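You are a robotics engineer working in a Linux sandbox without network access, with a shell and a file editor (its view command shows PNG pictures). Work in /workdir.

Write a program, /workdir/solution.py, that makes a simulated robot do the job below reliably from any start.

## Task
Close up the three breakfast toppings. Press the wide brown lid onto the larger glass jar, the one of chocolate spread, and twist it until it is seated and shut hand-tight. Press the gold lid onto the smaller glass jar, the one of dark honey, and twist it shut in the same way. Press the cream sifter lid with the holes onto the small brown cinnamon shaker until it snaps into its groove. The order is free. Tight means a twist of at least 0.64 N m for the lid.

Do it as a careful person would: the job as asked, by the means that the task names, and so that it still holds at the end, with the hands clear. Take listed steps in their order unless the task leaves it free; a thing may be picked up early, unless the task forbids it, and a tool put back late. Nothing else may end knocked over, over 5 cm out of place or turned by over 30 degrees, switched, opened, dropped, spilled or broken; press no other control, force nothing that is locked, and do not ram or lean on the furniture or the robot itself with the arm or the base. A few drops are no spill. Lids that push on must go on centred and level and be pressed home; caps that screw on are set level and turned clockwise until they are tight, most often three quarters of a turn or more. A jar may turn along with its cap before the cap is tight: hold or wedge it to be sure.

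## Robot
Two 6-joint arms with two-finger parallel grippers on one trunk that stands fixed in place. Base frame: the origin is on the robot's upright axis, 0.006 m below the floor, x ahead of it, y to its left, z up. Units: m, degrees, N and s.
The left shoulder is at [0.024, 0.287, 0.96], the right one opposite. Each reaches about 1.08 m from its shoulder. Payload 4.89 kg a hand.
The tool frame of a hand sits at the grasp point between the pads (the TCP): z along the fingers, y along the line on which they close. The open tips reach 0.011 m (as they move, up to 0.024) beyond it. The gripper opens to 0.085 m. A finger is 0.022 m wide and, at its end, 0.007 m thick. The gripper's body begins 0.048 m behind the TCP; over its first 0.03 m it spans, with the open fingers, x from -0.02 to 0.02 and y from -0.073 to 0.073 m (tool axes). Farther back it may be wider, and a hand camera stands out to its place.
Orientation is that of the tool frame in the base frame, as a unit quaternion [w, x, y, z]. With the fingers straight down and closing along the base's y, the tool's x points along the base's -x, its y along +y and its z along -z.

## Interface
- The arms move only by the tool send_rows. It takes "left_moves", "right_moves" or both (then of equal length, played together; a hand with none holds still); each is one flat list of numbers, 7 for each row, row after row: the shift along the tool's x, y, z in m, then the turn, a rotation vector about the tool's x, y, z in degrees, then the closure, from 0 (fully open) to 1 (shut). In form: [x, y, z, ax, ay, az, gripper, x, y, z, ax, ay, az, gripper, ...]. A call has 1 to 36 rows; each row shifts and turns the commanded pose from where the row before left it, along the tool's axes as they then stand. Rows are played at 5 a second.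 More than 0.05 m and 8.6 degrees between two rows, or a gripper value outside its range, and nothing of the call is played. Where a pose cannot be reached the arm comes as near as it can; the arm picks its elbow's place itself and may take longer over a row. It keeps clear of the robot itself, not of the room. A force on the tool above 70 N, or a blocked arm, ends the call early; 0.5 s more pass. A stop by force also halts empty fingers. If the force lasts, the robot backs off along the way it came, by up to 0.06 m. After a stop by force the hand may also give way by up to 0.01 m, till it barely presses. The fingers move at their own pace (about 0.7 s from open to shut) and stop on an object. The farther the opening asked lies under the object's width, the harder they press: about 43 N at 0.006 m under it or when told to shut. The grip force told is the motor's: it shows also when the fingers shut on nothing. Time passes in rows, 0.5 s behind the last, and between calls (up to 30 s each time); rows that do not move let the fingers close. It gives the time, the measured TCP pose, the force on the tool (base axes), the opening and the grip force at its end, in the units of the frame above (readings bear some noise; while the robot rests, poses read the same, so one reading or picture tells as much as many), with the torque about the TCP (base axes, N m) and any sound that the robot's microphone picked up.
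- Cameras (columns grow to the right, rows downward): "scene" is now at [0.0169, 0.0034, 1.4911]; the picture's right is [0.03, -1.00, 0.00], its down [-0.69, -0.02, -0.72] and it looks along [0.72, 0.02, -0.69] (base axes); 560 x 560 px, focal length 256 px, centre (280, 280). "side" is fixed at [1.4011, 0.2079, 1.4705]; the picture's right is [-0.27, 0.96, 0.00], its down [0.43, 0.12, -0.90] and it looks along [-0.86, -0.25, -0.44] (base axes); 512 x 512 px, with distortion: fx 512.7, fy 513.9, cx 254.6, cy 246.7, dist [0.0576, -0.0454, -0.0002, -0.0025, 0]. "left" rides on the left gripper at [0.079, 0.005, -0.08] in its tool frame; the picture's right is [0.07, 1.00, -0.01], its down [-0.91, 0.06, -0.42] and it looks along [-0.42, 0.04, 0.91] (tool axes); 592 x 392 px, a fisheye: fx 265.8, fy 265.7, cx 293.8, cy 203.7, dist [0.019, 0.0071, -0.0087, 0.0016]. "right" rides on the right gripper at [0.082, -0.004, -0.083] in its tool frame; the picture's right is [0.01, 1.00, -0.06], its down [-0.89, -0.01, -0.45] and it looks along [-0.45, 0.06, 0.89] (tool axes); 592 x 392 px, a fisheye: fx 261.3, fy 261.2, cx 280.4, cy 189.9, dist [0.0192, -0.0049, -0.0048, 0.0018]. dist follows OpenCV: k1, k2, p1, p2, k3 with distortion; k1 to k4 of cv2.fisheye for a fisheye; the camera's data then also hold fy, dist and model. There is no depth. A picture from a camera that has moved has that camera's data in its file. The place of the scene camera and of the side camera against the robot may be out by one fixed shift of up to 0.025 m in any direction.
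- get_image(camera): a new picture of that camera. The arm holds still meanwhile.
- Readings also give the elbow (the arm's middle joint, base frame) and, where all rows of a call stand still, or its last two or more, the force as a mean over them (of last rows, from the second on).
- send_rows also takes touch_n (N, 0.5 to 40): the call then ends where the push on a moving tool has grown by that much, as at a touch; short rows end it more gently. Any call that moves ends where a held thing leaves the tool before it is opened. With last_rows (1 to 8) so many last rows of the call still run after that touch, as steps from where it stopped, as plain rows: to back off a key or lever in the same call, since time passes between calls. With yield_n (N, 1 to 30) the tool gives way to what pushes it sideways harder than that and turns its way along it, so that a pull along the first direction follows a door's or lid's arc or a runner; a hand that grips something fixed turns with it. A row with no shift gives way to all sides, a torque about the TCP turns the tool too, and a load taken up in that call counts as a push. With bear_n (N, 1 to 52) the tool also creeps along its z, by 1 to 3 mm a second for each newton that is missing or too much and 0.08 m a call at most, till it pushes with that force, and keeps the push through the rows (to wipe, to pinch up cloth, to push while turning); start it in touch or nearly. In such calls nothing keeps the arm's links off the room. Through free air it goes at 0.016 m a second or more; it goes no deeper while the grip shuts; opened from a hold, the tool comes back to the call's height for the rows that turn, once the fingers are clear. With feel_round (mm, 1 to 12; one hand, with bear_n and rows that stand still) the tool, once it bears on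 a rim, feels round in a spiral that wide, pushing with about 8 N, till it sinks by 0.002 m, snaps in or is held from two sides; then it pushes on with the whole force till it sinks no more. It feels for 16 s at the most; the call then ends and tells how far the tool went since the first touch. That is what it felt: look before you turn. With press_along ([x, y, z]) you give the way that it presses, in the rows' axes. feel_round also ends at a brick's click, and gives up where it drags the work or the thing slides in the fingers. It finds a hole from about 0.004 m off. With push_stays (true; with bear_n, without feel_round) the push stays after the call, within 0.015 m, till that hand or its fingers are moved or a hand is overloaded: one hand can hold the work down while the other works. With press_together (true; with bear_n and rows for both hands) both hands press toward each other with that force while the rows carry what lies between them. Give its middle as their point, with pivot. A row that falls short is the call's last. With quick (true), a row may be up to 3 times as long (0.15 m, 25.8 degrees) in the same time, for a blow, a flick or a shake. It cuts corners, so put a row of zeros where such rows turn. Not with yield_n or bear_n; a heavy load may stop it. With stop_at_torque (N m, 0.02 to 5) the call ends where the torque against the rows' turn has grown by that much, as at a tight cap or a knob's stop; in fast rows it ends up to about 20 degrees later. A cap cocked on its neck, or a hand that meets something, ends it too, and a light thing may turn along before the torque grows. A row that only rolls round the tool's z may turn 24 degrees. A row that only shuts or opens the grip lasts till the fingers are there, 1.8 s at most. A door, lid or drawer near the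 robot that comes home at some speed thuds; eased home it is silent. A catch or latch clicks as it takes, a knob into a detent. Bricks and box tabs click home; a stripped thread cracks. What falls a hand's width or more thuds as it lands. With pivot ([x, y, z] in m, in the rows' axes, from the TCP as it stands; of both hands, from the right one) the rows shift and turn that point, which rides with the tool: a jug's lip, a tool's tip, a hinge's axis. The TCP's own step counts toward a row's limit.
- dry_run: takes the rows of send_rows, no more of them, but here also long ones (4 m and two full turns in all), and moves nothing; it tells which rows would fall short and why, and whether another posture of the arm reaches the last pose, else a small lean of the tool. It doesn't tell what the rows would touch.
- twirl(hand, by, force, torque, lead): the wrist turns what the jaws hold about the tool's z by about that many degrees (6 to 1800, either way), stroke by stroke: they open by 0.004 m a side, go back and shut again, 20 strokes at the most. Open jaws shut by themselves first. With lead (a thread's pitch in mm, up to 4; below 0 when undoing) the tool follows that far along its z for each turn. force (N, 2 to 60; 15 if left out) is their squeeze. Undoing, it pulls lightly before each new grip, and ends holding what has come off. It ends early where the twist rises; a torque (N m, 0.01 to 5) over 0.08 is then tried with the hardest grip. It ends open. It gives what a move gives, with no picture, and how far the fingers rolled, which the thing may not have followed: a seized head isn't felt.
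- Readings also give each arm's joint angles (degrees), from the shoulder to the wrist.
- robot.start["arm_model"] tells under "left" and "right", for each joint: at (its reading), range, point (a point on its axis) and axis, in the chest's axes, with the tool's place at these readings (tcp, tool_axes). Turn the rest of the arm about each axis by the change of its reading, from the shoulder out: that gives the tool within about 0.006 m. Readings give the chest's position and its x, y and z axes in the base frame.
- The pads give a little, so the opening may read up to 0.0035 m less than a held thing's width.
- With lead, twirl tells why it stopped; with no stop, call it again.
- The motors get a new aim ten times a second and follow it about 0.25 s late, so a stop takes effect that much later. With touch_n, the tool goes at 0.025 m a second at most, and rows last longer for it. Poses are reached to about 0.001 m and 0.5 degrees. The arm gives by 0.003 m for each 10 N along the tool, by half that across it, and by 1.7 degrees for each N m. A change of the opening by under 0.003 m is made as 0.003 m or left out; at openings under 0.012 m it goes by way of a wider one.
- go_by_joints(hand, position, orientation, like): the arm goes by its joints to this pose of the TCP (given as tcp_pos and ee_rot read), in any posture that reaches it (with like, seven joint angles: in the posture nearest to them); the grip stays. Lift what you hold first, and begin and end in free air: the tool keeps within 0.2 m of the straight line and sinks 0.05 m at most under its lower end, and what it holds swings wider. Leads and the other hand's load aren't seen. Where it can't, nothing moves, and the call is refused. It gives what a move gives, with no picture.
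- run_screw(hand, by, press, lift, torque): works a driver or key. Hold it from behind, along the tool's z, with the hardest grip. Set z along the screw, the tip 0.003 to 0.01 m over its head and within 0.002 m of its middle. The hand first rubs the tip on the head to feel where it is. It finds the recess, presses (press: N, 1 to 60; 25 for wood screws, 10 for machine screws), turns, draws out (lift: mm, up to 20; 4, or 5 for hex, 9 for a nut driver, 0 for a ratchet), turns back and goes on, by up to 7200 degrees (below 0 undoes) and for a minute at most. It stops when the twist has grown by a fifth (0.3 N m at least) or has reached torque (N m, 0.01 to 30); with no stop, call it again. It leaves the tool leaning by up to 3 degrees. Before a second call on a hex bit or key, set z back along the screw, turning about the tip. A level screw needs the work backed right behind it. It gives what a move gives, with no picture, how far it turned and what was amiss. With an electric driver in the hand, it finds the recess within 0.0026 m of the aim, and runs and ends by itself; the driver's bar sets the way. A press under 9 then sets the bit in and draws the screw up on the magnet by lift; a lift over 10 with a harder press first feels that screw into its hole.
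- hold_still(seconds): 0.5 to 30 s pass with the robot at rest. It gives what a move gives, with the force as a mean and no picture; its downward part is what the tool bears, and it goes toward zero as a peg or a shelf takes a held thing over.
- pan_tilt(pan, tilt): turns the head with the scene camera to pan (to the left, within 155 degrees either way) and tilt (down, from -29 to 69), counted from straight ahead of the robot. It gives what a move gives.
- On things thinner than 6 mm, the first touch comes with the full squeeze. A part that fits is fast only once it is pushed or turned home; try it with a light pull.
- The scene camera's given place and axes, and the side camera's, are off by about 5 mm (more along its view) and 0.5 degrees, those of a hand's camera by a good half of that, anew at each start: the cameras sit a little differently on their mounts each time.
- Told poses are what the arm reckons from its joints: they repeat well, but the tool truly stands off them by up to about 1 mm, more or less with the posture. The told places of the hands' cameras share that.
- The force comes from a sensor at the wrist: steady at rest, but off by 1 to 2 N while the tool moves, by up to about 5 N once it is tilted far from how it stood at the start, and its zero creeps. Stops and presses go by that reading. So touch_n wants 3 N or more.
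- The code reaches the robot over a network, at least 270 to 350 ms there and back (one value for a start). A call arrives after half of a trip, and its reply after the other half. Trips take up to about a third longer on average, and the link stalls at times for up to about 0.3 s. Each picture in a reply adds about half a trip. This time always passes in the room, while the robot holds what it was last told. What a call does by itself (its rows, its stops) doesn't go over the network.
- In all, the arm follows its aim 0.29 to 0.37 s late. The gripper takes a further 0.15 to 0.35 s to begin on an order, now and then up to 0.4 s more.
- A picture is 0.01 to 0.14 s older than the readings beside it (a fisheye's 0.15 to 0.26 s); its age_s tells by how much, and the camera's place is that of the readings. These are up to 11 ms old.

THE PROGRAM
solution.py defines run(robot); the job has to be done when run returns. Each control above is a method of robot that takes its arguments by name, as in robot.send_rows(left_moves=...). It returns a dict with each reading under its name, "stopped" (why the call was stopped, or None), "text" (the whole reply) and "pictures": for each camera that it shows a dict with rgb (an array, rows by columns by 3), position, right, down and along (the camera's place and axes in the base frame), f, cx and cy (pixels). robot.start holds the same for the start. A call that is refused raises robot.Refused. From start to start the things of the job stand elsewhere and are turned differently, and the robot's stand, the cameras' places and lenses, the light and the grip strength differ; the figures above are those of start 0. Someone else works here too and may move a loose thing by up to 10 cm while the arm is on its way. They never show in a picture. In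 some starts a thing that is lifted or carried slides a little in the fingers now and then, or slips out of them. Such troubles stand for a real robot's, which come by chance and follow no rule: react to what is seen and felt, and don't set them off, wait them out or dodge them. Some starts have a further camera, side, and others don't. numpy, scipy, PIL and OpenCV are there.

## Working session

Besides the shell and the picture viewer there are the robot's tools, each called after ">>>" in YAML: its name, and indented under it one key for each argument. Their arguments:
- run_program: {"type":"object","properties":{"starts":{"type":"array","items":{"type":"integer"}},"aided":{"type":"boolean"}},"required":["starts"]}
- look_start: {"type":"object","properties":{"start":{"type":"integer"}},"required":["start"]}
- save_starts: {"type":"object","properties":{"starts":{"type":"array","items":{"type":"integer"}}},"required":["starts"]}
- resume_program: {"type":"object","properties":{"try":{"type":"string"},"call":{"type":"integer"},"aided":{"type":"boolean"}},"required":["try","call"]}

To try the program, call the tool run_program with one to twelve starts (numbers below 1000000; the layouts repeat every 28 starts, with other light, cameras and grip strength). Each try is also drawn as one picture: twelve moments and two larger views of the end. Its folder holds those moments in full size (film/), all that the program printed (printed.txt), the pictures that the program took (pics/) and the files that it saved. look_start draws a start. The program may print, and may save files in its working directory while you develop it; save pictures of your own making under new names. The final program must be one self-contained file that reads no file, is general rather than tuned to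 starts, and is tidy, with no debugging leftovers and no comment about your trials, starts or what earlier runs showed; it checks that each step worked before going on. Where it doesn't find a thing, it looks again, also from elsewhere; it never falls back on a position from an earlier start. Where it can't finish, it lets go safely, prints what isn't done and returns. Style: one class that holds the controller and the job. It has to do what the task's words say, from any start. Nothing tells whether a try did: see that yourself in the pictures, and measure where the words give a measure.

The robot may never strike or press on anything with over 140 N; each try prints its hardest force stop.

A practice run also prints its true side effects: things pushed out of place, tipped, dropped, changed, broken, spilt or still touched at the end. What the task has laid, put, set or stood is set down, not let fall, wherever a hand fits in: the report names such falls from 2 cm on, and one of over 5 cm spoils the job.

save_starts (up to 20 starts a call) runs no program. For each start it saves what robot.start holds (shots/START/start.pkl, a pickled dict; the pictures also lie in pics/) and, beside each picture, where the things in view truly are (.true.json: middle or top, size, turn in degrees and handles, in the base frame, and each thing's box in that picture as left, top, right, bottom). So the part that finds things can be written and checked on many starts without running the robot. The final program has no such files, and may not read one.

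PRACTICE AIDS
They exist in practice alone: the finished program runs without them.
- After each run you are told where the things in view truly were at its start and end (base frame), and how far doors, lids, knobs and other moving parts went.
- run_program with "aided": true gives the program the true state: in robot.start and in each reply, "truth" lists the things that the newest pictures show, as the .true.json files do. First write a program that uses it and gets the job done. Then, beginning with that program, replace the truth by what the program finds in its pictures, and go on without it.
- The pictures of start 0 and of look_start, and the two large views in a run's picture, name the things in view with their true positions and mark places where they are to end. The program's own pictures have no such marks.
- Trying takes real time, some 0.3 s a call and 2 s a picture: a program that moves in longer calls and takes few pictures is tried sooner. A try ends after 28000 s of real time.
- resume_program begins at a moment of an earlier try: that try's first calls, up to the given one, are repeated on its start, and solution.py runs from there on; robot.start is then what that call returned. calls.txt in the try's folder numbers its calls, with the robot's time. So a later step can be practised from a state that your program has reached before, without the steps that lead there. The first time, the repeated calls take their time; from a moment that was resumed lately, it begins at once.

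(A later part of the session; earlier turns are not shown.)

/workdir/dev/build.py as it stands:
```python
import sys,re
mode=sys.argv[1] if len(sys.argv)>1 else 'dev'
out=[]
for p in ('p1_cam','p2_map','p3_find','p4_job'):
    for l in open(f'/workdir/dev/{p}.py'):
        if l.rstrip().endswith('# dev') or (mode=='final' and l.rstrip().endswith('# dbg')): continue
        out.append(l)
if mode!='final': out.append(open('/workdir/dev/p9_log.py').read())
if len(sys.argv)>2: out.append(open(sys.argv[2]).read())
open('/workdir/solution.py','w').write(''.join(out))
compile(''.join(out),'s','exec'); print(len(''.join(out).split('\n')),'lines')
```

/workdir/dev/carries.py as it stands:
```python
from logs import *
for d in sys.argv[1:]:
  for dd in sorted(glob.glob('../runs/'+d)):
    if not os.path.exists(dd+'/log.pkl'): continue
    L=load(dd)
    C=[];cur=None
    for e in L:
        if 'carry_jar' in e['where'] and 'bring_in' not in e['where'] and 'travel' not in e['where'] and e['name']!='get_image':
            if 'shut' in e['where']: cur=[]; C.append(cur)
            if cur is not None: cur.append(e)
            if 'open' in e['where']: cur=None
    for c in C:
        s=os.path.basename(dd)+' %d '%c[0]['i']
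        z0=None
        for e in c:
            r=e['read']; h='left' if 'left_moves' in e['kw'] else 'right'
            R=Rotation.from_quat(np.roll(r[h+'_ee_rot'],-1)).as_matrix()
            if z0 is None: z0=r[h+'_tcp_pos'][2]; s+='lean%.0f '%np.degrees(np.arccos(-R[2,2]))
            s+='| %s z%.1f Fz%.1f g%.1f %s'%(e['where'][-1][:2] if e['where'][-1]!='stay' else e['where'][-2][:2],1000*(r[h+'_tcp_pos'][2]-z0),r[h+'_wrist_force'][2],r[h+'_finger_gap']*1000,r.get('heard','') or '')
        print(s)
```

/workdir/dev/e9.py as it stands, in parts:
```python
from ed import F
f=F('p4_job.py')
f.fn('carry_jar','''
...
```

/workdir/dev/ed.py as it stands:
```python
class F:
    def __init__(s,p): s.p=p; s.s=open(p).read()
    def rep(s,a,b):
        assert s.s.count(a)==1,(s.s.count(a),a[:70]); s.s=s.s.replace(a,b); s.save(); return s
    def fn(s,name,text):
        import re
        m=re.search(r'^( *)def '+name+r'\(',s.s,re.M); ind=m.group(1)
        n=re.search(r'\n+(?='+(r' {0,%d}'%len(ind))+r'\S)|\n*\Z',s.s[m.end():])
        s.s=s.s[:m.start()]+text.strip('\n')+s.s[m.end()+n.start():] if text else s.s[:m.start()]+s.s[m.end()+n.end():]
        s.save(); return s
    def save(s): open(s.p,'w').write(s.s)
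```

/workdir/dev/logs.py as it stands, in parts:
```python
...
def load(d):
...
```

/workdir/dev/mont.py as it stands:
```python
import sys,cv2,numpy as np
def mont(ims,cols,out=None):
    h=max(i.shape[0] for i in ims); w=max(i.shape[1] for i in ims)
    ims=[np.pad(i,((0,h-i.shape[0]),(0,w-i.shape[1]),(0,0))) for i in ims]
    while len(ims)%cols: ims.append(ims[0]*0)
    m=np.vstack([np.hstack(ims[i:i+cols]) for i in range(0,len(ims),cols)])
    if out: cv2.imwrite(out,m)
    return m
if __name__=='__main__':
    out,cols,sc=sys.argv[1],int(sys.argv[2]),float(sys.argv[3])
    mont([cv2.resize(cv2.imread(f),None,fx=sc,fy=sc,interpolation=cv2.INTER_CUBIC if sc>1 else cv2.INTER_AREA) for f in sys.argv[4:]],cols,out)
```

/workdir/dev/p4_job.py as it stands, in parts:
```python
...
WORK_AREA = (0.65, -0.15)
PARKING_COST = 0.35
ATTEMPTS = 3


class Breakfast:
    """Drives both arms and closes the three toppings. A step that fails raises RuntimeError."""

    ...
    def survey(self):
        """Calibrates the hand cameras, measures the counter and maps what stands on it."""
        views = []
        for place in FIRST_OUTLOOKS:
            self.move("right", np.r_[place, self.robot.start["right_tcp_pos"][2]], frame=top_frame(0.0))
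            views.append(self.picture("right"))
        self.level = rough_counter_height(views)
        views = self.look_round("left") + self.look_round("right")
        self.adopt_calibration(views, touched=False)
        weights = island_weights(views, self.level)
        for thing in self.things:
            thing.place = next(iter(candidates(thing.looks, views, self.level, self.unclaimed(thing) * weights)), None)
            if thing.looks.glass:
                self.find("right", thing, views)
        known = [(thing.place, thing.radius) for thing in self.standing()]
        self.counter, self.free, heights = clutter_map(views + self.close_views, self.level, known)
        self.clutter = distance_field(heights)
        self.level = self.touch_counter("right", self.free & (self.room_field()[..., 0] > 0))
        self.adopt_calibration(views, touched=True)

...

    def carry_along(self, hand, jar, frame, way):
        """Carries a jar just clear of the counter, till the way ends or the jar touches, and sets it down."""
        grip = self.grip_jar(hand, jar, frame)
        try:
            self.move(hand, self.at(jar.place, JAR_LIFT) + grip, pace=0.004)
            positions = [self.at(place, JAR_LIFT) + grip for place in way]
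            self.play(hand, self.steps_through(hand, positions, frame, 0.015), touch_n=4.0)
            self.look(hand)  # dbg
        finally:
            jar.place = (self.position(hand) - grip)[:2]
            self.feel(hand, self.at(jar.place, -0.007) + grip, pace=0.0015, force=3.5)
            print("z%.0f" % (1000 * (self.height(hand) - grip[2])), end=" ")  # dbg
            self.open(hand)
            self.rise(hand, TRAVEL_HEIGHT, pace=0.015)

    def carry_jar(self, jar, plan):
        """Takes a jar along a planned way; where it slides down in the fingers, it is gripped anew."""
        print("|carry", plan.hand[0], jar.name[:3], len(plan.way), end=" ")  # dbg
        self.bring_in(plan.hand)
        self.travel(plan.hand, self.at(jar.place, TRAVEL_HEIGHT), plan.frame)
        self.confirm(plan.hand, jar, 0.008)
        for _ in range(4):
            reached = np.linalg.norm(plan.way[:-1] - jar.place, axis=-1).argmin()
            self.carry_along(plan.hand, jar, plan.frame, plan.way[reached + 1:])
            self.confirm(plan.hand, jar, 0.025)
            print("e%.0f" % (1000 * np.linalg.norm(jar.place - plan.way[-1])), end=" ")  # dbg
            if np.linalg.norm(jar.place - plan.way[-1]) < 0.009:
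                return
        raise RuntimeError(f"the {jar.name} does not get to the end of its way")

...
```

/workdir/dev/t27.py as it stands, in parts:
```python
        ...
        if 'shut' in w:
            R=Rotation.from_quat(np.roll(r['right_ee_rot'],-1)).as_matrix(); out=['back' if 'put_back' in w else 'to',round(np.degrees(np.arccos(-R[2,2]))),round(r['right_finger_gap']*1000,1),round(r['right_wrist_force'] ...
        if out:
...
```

>>> run_program:
  starts: [12116,1008,74,76,41,80]

```text
start 12116: the program ran to its end; ended at 771 s after 344 calls; force stops 0; side effects: none; picture: runs/032_start12116/film.png
truly, at the start (base frame, m): cinnamon shaker middle [0.469, 0.302, 0.938], turned 7.0 degrees; choc spread jar middle [0.755, -0.063, 0.97], turned 115.0 degrees; honey jar middle [0.773, 0.07, 0.963], turned -25.0 degrees; lid middle [0.551, -0.128, 0.925], turned 5.0 degrees; breakfast bowl middle [0.468, 0.129, 0.949], turned 0.0 degrees; spoon middle [0.591, 0.003, 0.923], turned 26.0 degrees; sifter lid middle [0.519, 0.377, 0.923], turned 5.0 degrees; glass measuring jug middle [0.44, 0.478, 0.962], turned 9.0 degrees; lid middle [0.734, -0.169, 0.922], turned 11.0 degrees; half-cup measure middle [0.623, 0.335, 0.931], turned -138.0 degrees; eggshell middle [0.589, 0.422, 0.928], turned -8.0 degrees; quarter-cup measure middle [0.653, 0.169, 0.927], turned 116.0 degrees
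truly, at the end (base frame, m): cinnamon shaker middle [0.47, 0.302, 0.938], turned 7.0 degrees; choc spread jar middle [0.756, -0.065, 0.97], turned 115.0 degrees; honey jar middle [0.772, 0.067, 0.963], turned -26.0 degrees; sifter lid middle [0.47, 0.302, 0.965], turned 6.0 degrees; canister lid middle [0.634, 0.604, 1.05], turned 29.0 degrees; glass measuring jug middle [0.44, 0.478, 0.962], turned 9.0 degrees; eggshell middle [0.589, 0.422, 0.928], turned -8.0 degrees; eggshell middle [0.602, 0.479, 0.936], turned 6.0 degrees; half-cup measure middle [0.623, 0.335, 0.932], turned -138.0 degrees; kitchen scale middle [0.646, -0.666, 0.924], turned -83.0 degrees; kitchen scale tare button middle [0.568, -0.731, 0.934], slid to -0.0 (shut 0.0, open 0.002); oats canister middle [0.634, 0.604, 0.974], turned 29.0 degrees; small plastic cup middle [0.701, 0.273, 0.933], turned 48.0 degrees; blue-rimmed ramekin middle [0.754, 0.405, 0.946], turned 28.0 degrees; breakfast bowl middle [0.468, 0.129, 0.949], turned 0.0 degrees; quarter-cup measure middle [0.653, 0.169, 0.927], turned 116.0 degrees
truly, parts that move: kitchen scale tare button slides from 0 (shut) to 2 (open) mm: -0 at the start, -0 to -0 on the way, -0 at the end; pantry cupboard drawer slides from 0 (shut) to 445 (open) mm: 0 at the start, 0 to 0 on the way, 0 at the end; top utensil unit drawer slides from 0 (shut) to 445 (open) mm: 0 at the start, 0 to 0 on the way, 0 at the end
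|picked sif 10 0.54 |d 3.5 |f 25.0 |f 40.0 |f 52.0 |end 5.1 |picked bro 170 0.61 |slid -2 -1 |slid -2 0 |d 0.7 tt|slid -2 -1 |pressed 14.6 |271:0.80 |275:1.05 |carry r cho 11 z16 e77 z-1 e1 |carry r hon 21 z16 e212 z16 e208 z16 e87 z-0 e1 |picked gol 10 0.71 |d 7.6 |pressed 7.6 |273:1.19 |carry r hon 21 z1 e2 |carry r cho 11 z0 e0

start 1008: the program ran to its end; ended at 699 s after 301 calls; force stops 0; side effects: none; picture: runs/032_start1008/film.png
truly, at the start (base frame, m): cinnamon shaker middle [0.513, 0.22, 0.939], turned 12.0 degrees; choc spread jar middle [0.908, -0.032, 0.971], turned 110.0 degrees; honey jar middle [0.774, 0.035, 0.964], turned -3.0 degrees; sifter lid middle [0.497, 0.317, 0.923], turned -3.0 degrees; glass measuring jug middle [0.502, 0.475, 0.963], turned 1.0 degrees; eggshell middle [0.639, 0.373, 0.929], turned 24.0 degrees; quarter-cup measure middle [0.635, 0.198, 0.927], turned 129.0 degrees; breakfast bowl middle [0.515, 0.046, 0.949], turned 36.0 degrees; half-cup measure middle [0.7, 0.308, 0.932], turned -150.0 degrees; eggshell middle [0.668, 0.437, 0.937], turned 1.0 degrees; small plastic cup middle [0.731, 0.202, 0.934], turned -16.0 degrees; canister lid middle [0.742, 0.521, 1.05], turned 42.0 degrees; blue-rimmed ramekin middle [0.812, 0.245, 0.947], turned 35.0 degrees; oats canister middle [0.742, 0.521, 0.975], turned 42.0 degrees; spoon middle [0.618, -0.064, 0.924], turned 13.0 degrees
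truly, at the end (base frame, m): cinnamon shaker middle [0.513, 0.22, 0.939], turned 12.0 degrees; choc spread jar middle [0.908, -0.036, 0.971], turned 111.0 degrees; honey jar middle [0.77, 0.03, 0.964], turned -4.0 degrees; glass measuring jug middle [0.502, 0.475, 0.963], turned 1.0 degrees; canister lid middle [0.742, 0.521, 1.05], turned 42.0 degrees; eggshell middle [0.639, 0.373, 0.929], turned 24.0 degrees; eggshell middle [0.668, 0.437, 0.937], turned 1.0 degrees; sifter lid middle [0.513, 0.22, 0.965], turned -3.0 degrees; kitchen scale middle [0.623, -0.709, 0.925], turned -88.0 degrees; half-cup measure middle [0.7, 0.308, 0.932], turned -150.0 degrees; oats canister middle [0.742, 0.521, 0.975], turned 42.0 degrees; kitchen scale tare button middle [0.539, -0.767, 0.935], slid to -0.0 (shut 0.0, open 0.002); quarter-cup measure middle [0.635, 0.198, 0.927], turned 129.0 degrees; small plastic cup middle [0.731, 0.202, 0.934], turned -16.0 degrees; blue-rimmed ramekin middle [0.812, 0.245, 0.947], turned 35.0 degrees; apple middle [0.878, -0.532, 0.949], turned 41.0 degrees
truly, parts that move: kitchen scale tare button slides from 0 (shut) to 2 (open) mm: -0 at the start, -0 to -0 on the way, -0 at the end; pantry cupboard drawer slides from 0 (shut) to 445 (open) mm: 0 at the start, 0 to 0 on the way, 0 at the end; top utensil unit drawer slides from 0 (shut) to 445 (open) mm: 0 at the start, 0 to 0 on the way, 0 at the end
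|picked sif 120 0.91 |d 3.4 |f 25.0 |end 4.3 |carry r hon 17 z1 e2 |picked gol -70 0.78 |d 7.3 |pressed 7.3 |273:1.31 |carry r hon 17 z0 e3 |carry r cho 12 z0 e1 |picked bro 170 0.68 |d 13.7 |pressed 13.7 |269:1.12 |carry r cho 12 z1 e1

start 74: the program ran to its end; ended at 708 s after 321 calls; force stops 0; side effects: none; picture: runs/032_start74/film.png
truly, at the start (base frame, m): cinnamon shaker middle [0.477, 0.122, 0.94], turned -114.0 degrees; choc spread jar middle [0.824, -0.179, 0.972], turned 138.0 degrees; honey jar middle [0.732, -0.316, 0.965], turned -10.0 degrees; breakfast bowl middle [0.483, -0.043, 0.95], turned -52.0 degrees; sifter lid middle [0.585, 0.161, 0.924], turned -3.0 degrees; lid middle [0.5, -0.298, 0.927], turned -6.0 degrees; eggshell middle [0.631, 0.24, 0.93], turned -13.0 degrees; quarter-cup measure middle [0.672, -0.045, 0.928], turned 128.0 degrees; half-cup measure middle [0.691, 0.144, 0.933], turned -150.0 degrees; small plastic cup middle [0.746, 0.075, 0.935], turned -36.0 degrees; spoon middle [0.557, -0.194, 0.925], turned 6.0 degrees; eggshell middle [0.684, 0.28, 0.938], turned -8.0 degrees; lid middle [0.623, -0.421, 0.924], turned -11.0 degrees; glass measuring jug middle [0.553, 0.378, 0.964], turned 24.0 degrees; canister lid middle [0.776, 0.354, 1.051], turned 25.0 degrees; blue-rimmed ramekin middle [0.836, 0.179, 0.948], turned 59.0 degrees
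truly, at the end (base frame, m): cinnamon shaker middle [0.476, 0.122, 0.94], turned -112.0 degrees; choc spread jar middle [0.821, -0.18, 0.972], turned 133.0 degrees; honey jar middle [0.734, -0.316, 0.965], turned -10.0 degrees; glass measuring jug middle [0.553, 0.378, 0.964], turned 24.0 degrees; canister lid middle [0.776, 0.354, 1.051], turned 25.0 degrees; lid middle [0.734, -0.316, 1.009], turned 78.0 degrees; eggshell middle [0.684, 0.28, 0.938], turned -8.0 degrees; eggshell middle [0.631, 0.24, 0.93], turned -13.0 degrees; oats canister middle [0.776, 0.354, 0.976], turned 25.0 degrees; sifter lid middle [0.476, 0.122, 0.967], turned -13.0 degrees; spoon middle [0.557, -0.194, 0.925], turned 6.0 degrees; half-cup measure middle [0.691, 0.144, 0.933], turned -150.0 degrees; apple middle [0.783, -0.726, 0.951], turned -24.0 degrees; kitchen scale middle [0.46, -0.845, 0.926], turned -97.0 degrees
truly, parts that move: top utensil unit drawer slides from 0 (shut) to 445 (open) mm: 0 at the start, 0 to 0 on the way, 0 at the end; pantry cupboard drawer slides from 0 (shut) to 445 (open) mm: 0 at the start, 0 to 0 on the way, 0 at the end
|picked sif 10 0.89 |d -0.1 t|f 25.0 |end 3.9 |carry r cho 19 z0 e2 |picked bro 160 0.54 |d 0.0 tt|pressed 13.7 |277:0.96 |carry r cho 18 z1 e0 |carry r hon 5 z0 e1 |picked gol -10 0.77 |d 7.5 |pressed 7.4 |271:0.46 |274:1.22 |carry r hon 5 z1 e1

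start 76: the program ran to its end; ended at 736 s after 308 calls; force stops 0; side effects: none; picture: runs/032_start76/film.png
truly, at the start (base frame, m): cinnamon shaker middle [0.469, 0.302, 0.938], turned 7.0 degrees; choc spread jar middle [0.755, -0.063, 0.97], turned 115.0 degrees; honey jar middle [0.773, 0.07, 0.963], turned -25.0 degrees; glass measuring jug middle [0.44, 0.478, 0.962], turned 9.0 degrees; sifter lid middle [0.519, 0.377, 0.923], turned 5.0 degrees; breakfast bowl middle [0.468, 0.129, 0.949], turned 0.0 degrees; eggshell middle [0.589, 0.422, 0.928], turned -8.0 degrees; half-cup measure middle [0.623, 0.335, 0.931], turned -138.0 degrees; eggshell middle [0.602, 0.479, 0.936], turned 6.0 degrees; canister lid middle [0.634, 0.604, 1.05], turned 29.0 degrees; small plastic cup middle [0.701, 0.273, 0.933], turned 48.0 degrees; quarter-cup measure middle [0.653, 0.169, 0.927], turned 116.0 degrees; lid middle [0.551, -0.128, 0.925], turned 5.0 degrees; blue-rimmed ramekin middle [0.754, 0.405, 0.946], turned 28.0 degrees; oats canister middle [0.634, 0.604, 0.974], turned 29.0 degrees; spoon middle [0.591, 0.003, 0.923], turned 26.0 degrees
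truly, at the end (base frame, m): cinnamon shaker middle [0.468, 0.301, 0.938], turned 8.0 degrees; choc spread jar middle [0.756, -0.061, 0.97], turned 118.0 degrees; honey jar middle [0.774, 0.068, 0.963], turned -31.0 degrees; sifter lid middle [0.468, 0.301, 0.965], turned 6.0 degrees; canister lid middle [0.634, 0.604, 1.05], turned 29.0 degrees; glass measuring jug middle [0.44, 0.478, 0.962], turned 9.0 degrees; eggshell middle [0.589, 0.422, 0.928], turned -8.0 degrees; eggshell middle [0.602, 0.479, 0.936], turned 6.0 degrees; half-cup measure middle [0.623, 0.335, 0.932], turned -138.0 degrees; kitchen scale middle [0.646, -0.666, 0.924], turned -83.0 degrees; kitchen scale tare button middle [0.568, -0.731, 0.934], slid to -0.0 (shut 0.0, open 0.002); oats canister middle [0.634, 0.604, 0.974], turned 29.0 degrees; small plastic cup middle [0.701, 0.273, 0.933], turned 48.0 degrees; blue-rimmed ramekin middle [0.754, 0.405, 0.946], turned 28.0 degrees; breakfast bowl middle [0.468, 0.129, 0.949], turned 0.0 degrees; quarter-cup measure middle [0.653, 0.169, 0.927], turned 116.0 degrees
truly, parts that move: kitchen scale tare button slides from 0 (shut) to 2 (open) mm: -0 at the start, -0 to -0 on the way, -0 at the end; pantry cupboard drawer slides from 0 (shut) to 445 (open) mm: 0 at the start, 0 to 0 on the way, 0 at the end; top utensil unit drawer slides from 0 (shut) to 445 (open) mm: 0 at the start, 0 to 0 on the way, 0 at the end
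|picked sif 60 0.61 |d 3.3 |f 25.0 |f 40.0 |end 4.9 |picked bro 170 0.52 |d 13.6 |pressed 14.0 |271:0.91 |275:0.99 |carry r cho 10 z0 e1 |carry r hon 19 z0 e1 |picked gol 0 0.78 |d -0.5 t|pressed 7.9 |273:1.23 |carry r hon 19 z0 e0 |carry r cho 10 z1 e1

start 41: the program ran to its end; ended at 745 s after 313 calls; force stops 0; side effects: none; picture: runs/032_start41/film.png
truly, at the start (base frame, m): cinnamon shaker middle [0.512, 0.194, 0.937], turned 170.0 degrees; choc spread jar middle [0.843, -0.101, 0.969], turned 118.0 degrees; honey jar middle [0.886, 0.12, 0.962], turned -20.0 degrees; sifter lid middle [0.501, 0.34, 0.922], turned 3.0 degrees; spoon middle [0.554, -0.125, 0.922], turned -28.0 degrees; breakfast bowl middle [0.519, 0.047, 0.948], turned 5.0 degrees; eggshell middle [0.613, 0.351, 0.928], turned -25.0 degrees; lid middle [0.657, -0.273, 0.924], turned 2.0 degrees; glass measuring jug middle [0.564, 0.488, 0.961], turned -10.0 degrees; quarter-cup measure middle [0.675, 0.134, 0.926], turned 146.0 degrees; half-cup measure middle [0.692, 0.288, 0.93], turned -131.0 degrees
truly, at the end (base frame, m): cinnamon shaker middle [0.512, 0.195, 0.937], turned 170.0 degrees; choc spread jar middle [0.839, -0.101, 0.969], turned 110.0 degrees; honey jar middle [0.883, 0.12, 0.962], turned -13.0 degrees; glass measuring jug middle [0.564, 0.488, 0.961], turned -10.0 degrees; canister lid middle [0.697, 0.559, 1.049], turned 44.0 degrees; eggshell middle [0.613, 0.351, 0.928], turned -25.0 degrees; eggshell middle [0.681, 0.436, 0.936], turned 29.0 degrees; sifter lid middle [0.512, 0.195, 0.964], turned 1.0 degrees; oats canister middle [0.697, 0.559, 0.973], turned 44.0 degrees; half-cup measure middle [0.692, 0.288, 0.93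], turned -131.0 degrees; kitchen scale middle [0.615, -0.736, 0.923], turned -88.0 degrees; kitchen scale tare button middle [0.531, -0.794, 0.933], slid to -0.0 (shut 0.0, open 0.002); small plastic cup middle [0.751, 0.166, 0.932], turned 27.0 degrees; quarter-cup measure middle [0.675, 0.134, 0.926], turned 146.0 degrees; blue-rimmed ramekin middle [0.833, 0.233, 0.945], turned 40.0 degrees; spoon middle [0.554, -0.125, 0.922], turned -28.0 degrees
truly, parts that move: kitchen scale tare button slides from 0 (shut) to 2 (open) mm: -0 at the start, -0 to -0 on the way, -0 at the end; top utensil unit drawer slides from 0 (shut) to 445 (open) mm: 0 at the start, 0 to 0 on the way, 0 at the end; pantry cupboard drawer slides from 0 (shut) to 445 (open) mm: 0 at the start, 0 to 0 on the way, 0 at the end
|picked sif 130 0.85 |slid -8 -11 |slid -8 -11 |d -1.2 t|f 25.0 |end 2.7 |carry r cho 4 z1 e0 |picked bro 170 0.6 |d -0.1 t|pressed 13.7 |280:0.96 |carry r cho 4 z-0 e1 |carry l hon 26 z1 e3 |picked gol -70 0.76 |d 7.5 |pressed 7.5 |270:1.26 |carry l hon 26 z-0 e0

start 80: the program ran to its end; ended at 695 s after 280 calls; force stops 0; side effects: none; picture: runs/032_start80/film.png
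truly, at the start (base frame, m): cinnamon shaker middle [0.507, 0.218, 0.937], turned 18.0 degrees; choc spread jar middle [0.791, -0.104, 0.969], turned -19.0 degrees; honey jar middle [0.92, 0.169, 0.962], turned 63.0 degrees; breakfast bowl middle [0.552, 0.084, 0.948], turned 7.0 degrees; quarter-cup measure middle [0.636, 0.192, 0.926], turned 177.0 degrees; half-cup measure middle [0.622, 0.302, 0.93], turned -151.0 degrees; sifter lid middle [0.476, 0.365, 0.922], turned 3.0 degrees; lid middle [0.676, -0.147, 0.924], turned 9.0 degrees; eggshell middle [0.606, 0.405, 0.927], turned 26.0 degrees; small plastic cup middle [0.733, 0.256, 0.932], turned 22.0 degrees; lid middle [0.741, -0.216, 0.921], turned 10.0 degrees; spoon middle [0.639, -0.049, 0.922], turned 53.0 degrees; glass measuring jug middle [0.473, 0.487, 0.961], turned 63.0 degrees; blue-rimmed ramekin middle [0.767, 0.382, 0.945], turned 66.0 degrees; eggshell middle [0.645, 0.514, 0.935], turned -41.0 degrees
truly, at the end (base frame, m): cinnamon shaker middle [0.506, 0.218, 0.937], turned 18.0 degrees; choc spread jar middle [0.793, -0.103, 0.969], turned -19.0 degrees; honey jar middle [0.922, 0.166, 0.962], turned 62.0 degrees; glass measuring jug middle [0.473, 0.487, 0.961], turned 63.0 degrees; eggshell middle [0.606, 0.405, 0.927], turned 26.0 degrees; half-cup measure middle [0.622, 0.302, 0.93], turned -151.0 degrees; sifter lid middle [0.506, 0.218, 0.964], turned 3.0 degrees; eggshell middle [0.645, 0.514, 0.935], turned -41.0 degrees; canister lid middle [0.758, 0.571, 1.049], turned 11.0 degrees; kitchen scale middle [0.678, -0.693, 0.923], turned -84.0 degrees; kitchen scale tare button middle [0.598, -0.757, 0.933], slid to -0.0 (shut 0.0, open 0.002); blue-rimmed ramekin middle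 [0.767, 0.382, 0.945], turned 66.0 degrees; small plastic cup middle [0.733, 0.256, 0.932], turned 22.0 degrees; quarter-cup measure middle [0.636, 0.192, 0.926], turned 177.0 degrees; oats canister middle [0.758, 0.571, 0.973], turned 11.0 degrees; breakfast bowl middle [0.552, 0.084, 0.948], turned 7.0 degrees
truly, parts that move: kitchen scale tare button slides from 0 (shut) to 2 (open) mm: -0 at the start, -0 to -0 on the way, -0 at the end; pantry cupboard drawer slides from 0 (shut) to 445 (open) mm: 0 at the start, 0 to 0 on the way, 0 at the end; top utensil unit drawer slides from 0 (shut) to 445 (open) mm: 0 at the start, 0 to 0 on the way, 0 at the end
|picked sif 130 0.76 |d 3.2 |f 25.0 |end 4.3 |picked bro 150 0.65 |d 13.6 |pressed 13.9 |273:0.98 |carry l hon 30 z1 e2 |picked gol 20 0.78 |d 7.4 |pressed 7.4 |271:1.25 |carry l hon 30 z1 e1
```

```bash
cd /workdir/dev && python carries.py '032_start12116' | cut -c1-170; python - <<'E'
from logs import *
L=load('../runs/032_start12116')
for e in L:
    if e['where'][-1:]==['carry_along'] and e['read'].get('stopped'):
        p=L[e['i']-1]['read']; r=e['read']
        print(e['i'],p['right_wrist_force'],r['right_wrist_force'],np.round(np.subtract(r['right_tcp_pos'],p['right_tcp_pos']),3),r['stopped'][:200])
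E
```

```text
032_start12116 178 lean35 | sh z0.0 Fz0.2 g72.0 | mo z13.2 Fz-4.8 g72.0 | ca z15.3 Fz1.0 g72.4 | fe z15.5 Fz1.7 g72.4 | op z15.6 Fz0.9 g85.2 
032_start12116 188 lean35 | sh z0.0 Fz0.6 g72.0 | mo z15.6 Fz-3.4 g72.0 | ca z15.8 Fz-3.4 g72.0 | fe z0.0 Fz-1.6 g72.0 | op z0.1 Fz1.6 g84.8 
032_start12116 200 lean35 | sh z0.0 Fz1.0 g69.2 | mo z13.8 Fz-4.5 g69.2 | ca z15.4 Fz1.0 g70.5 | fe z15.7 Fz1.5 g67.2 | op z15.7 Fz1.1 g85.2 
032_start12116 210 lean35 | sh z0.0 Fz2.9 g69.2 | mo z14.0 Fz-3.8 g69.2 | ca z15.4 Fz0.8 g70.5 | fe z16.0 Fz1.4 g67.6 | op z16.0 Fz0.4 g85.2 
032_start12116 220 lean35 | sh z0.0 Fz0.5 g69.2 | mo z14.7 Fz-3.9 g69.2 | ca z15.4 Fz0.1 g70.5 | fe z15.9 Fz1.7 g68.0 | op z15.9 Fz0.7 g85.2 
032_start12116 230 lean35 | sh z0.0 Fz1.0 g69.6 | mo z15.6 Fz-3.7 g69.6 | ca z15.8 Fz-3.9 g69.6 | fe z0.5 Fz-3.1 g69.6 | op z0.6 Fz-0.4 g85.2 
032_start12116 318 lean35 | sh z0.0 Fz3.1 g59.2 | mo z12.8 Fz-3.6 g59.2 | ca z13.5 Fz-3.8 g59.2 | fe z0.1 Fz-1.2 g59.2 | op z0.1 Fz0.6 g85.2 
032_start12116 334 lean35 | sh z0.0 Fz-0.4 g72.4 | mo z14.2 Fz-4.2 g72.4 | ca z15.8 Fz-3.9 g72.4 | fe z0.4 Fz-2.4 g72.4 | op z0.5 Fz-0.4 g85.2 
180 [-0.2, -1.1, -4.8] [0.0, -2.0, 1.0] [ 0.027 -0.     0.002] stopped in row 4 (right hand): the force on the tool changed by as much as was asked; the commanded pose now lies on the row's line, as far along as the tool got
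202 [0.2, -0.9, -4.5] [0.3, -1.1, 1.0] [-0.001 -0.028  0.002] stopped in row 4 (right hand): the force on the tool changed by as much as was asked; the commanded pose now lies on the row's line, as far along as the tool got
212 [0.5, -1.4, -3.8] [-0.8, -1.9, 0.8] [ 0.001 -0.007  0.001] stopped in row 2 (right hand): the force on the tool changed by as much as was asked; the commanded pose now lies on the row's line, as far along as the tool got
222 [0.2, -1.3, -3.9] [0.1, -1.7, 0.1] [-0.087 -0.082  0.001] stopped in row 11 (right hand): the force on the tool changed by as much as was asked; the commanded pose now lies on the row's line, as far along as the tool got
```

```bash
cd /workdir/dev && python - <<'E'
from ed import F
f=F('p4_job.py')
f.rep('''PARKING_COST = 0.35
ATTEMPTS = 3
''','''PARKING_COST = 0.35

# patience: tries at a step, and grips on a jar in one carry
ATTEMPTS = 3
MOST_GRIPS = 6
''')
f.rep('''        for _ in range(4):
            reached''','''        for _ in range(MOST_GRIPS):
            reached''')
E
python build.py final && cd .. && awk 'length>120' solution.py | wc -l; grep -n "dbg\|# dev\|pickle\|truth\|open(.*['\"][rw]\|print(" solution.py; python -m pyflakes solution.py 2>&1 | head; sed -n 1,30p solution.py; grep -n "^class\|^def run" solution.py; md5sum solution.py; cp solution.py dev/final_033.py
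```

```text
1436 lines
0
1361:            self.open("right", lid.width + FINGER_PLAY)
1397:                print(f"While letting go: {trouble}.")
1406:                print(f"Setback: {trouble}.")
1429:                print(f"Not done: the {vessel.name} is not shut.")
1431:                print(f"Not done: the {vessel.name} is not back in its place.")
python3.13: No module named pyflakes
"""Closes the chocolate-spread jar, the honey jar and the cinnamon shaker.

The hand cameras are calibrated on the speckled counter, which also gives the counter's height
and a map of what stands on it. The left hand presses the sifter lid on until it snaps. The right
hand presses each jar's lid on and twists it tight while the left hand holds the jar from the
side. A jar that stands badly for this is carried to a free spot and put back afterwards.
Lengths are in metres and angles in degrees.
"""
import itertools
from types import SimpleNamespace

import cv2
import numpy as np
from scipy import ndimage
from scipy.optimize import least_squares
from scipy.spatial.transform import Rotation

HANDS = ("left", "right")
UP = np.array([0.0, 0.0, 1.0])
FULL_GAP = 0.085


# ---------------------------------------------------------------- geometry

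def turned(vector):
    """Rotation matrix of a rotation vector."""
    return Rotation.from_rotvec(np.asarray(vector, float), degrees=True).as_matrix()


def turn_between(first, second):
611:class Breakfast:
1434:def run(robot):
8e9e33efa19044b231625c003ad52cc7  solution.py
```

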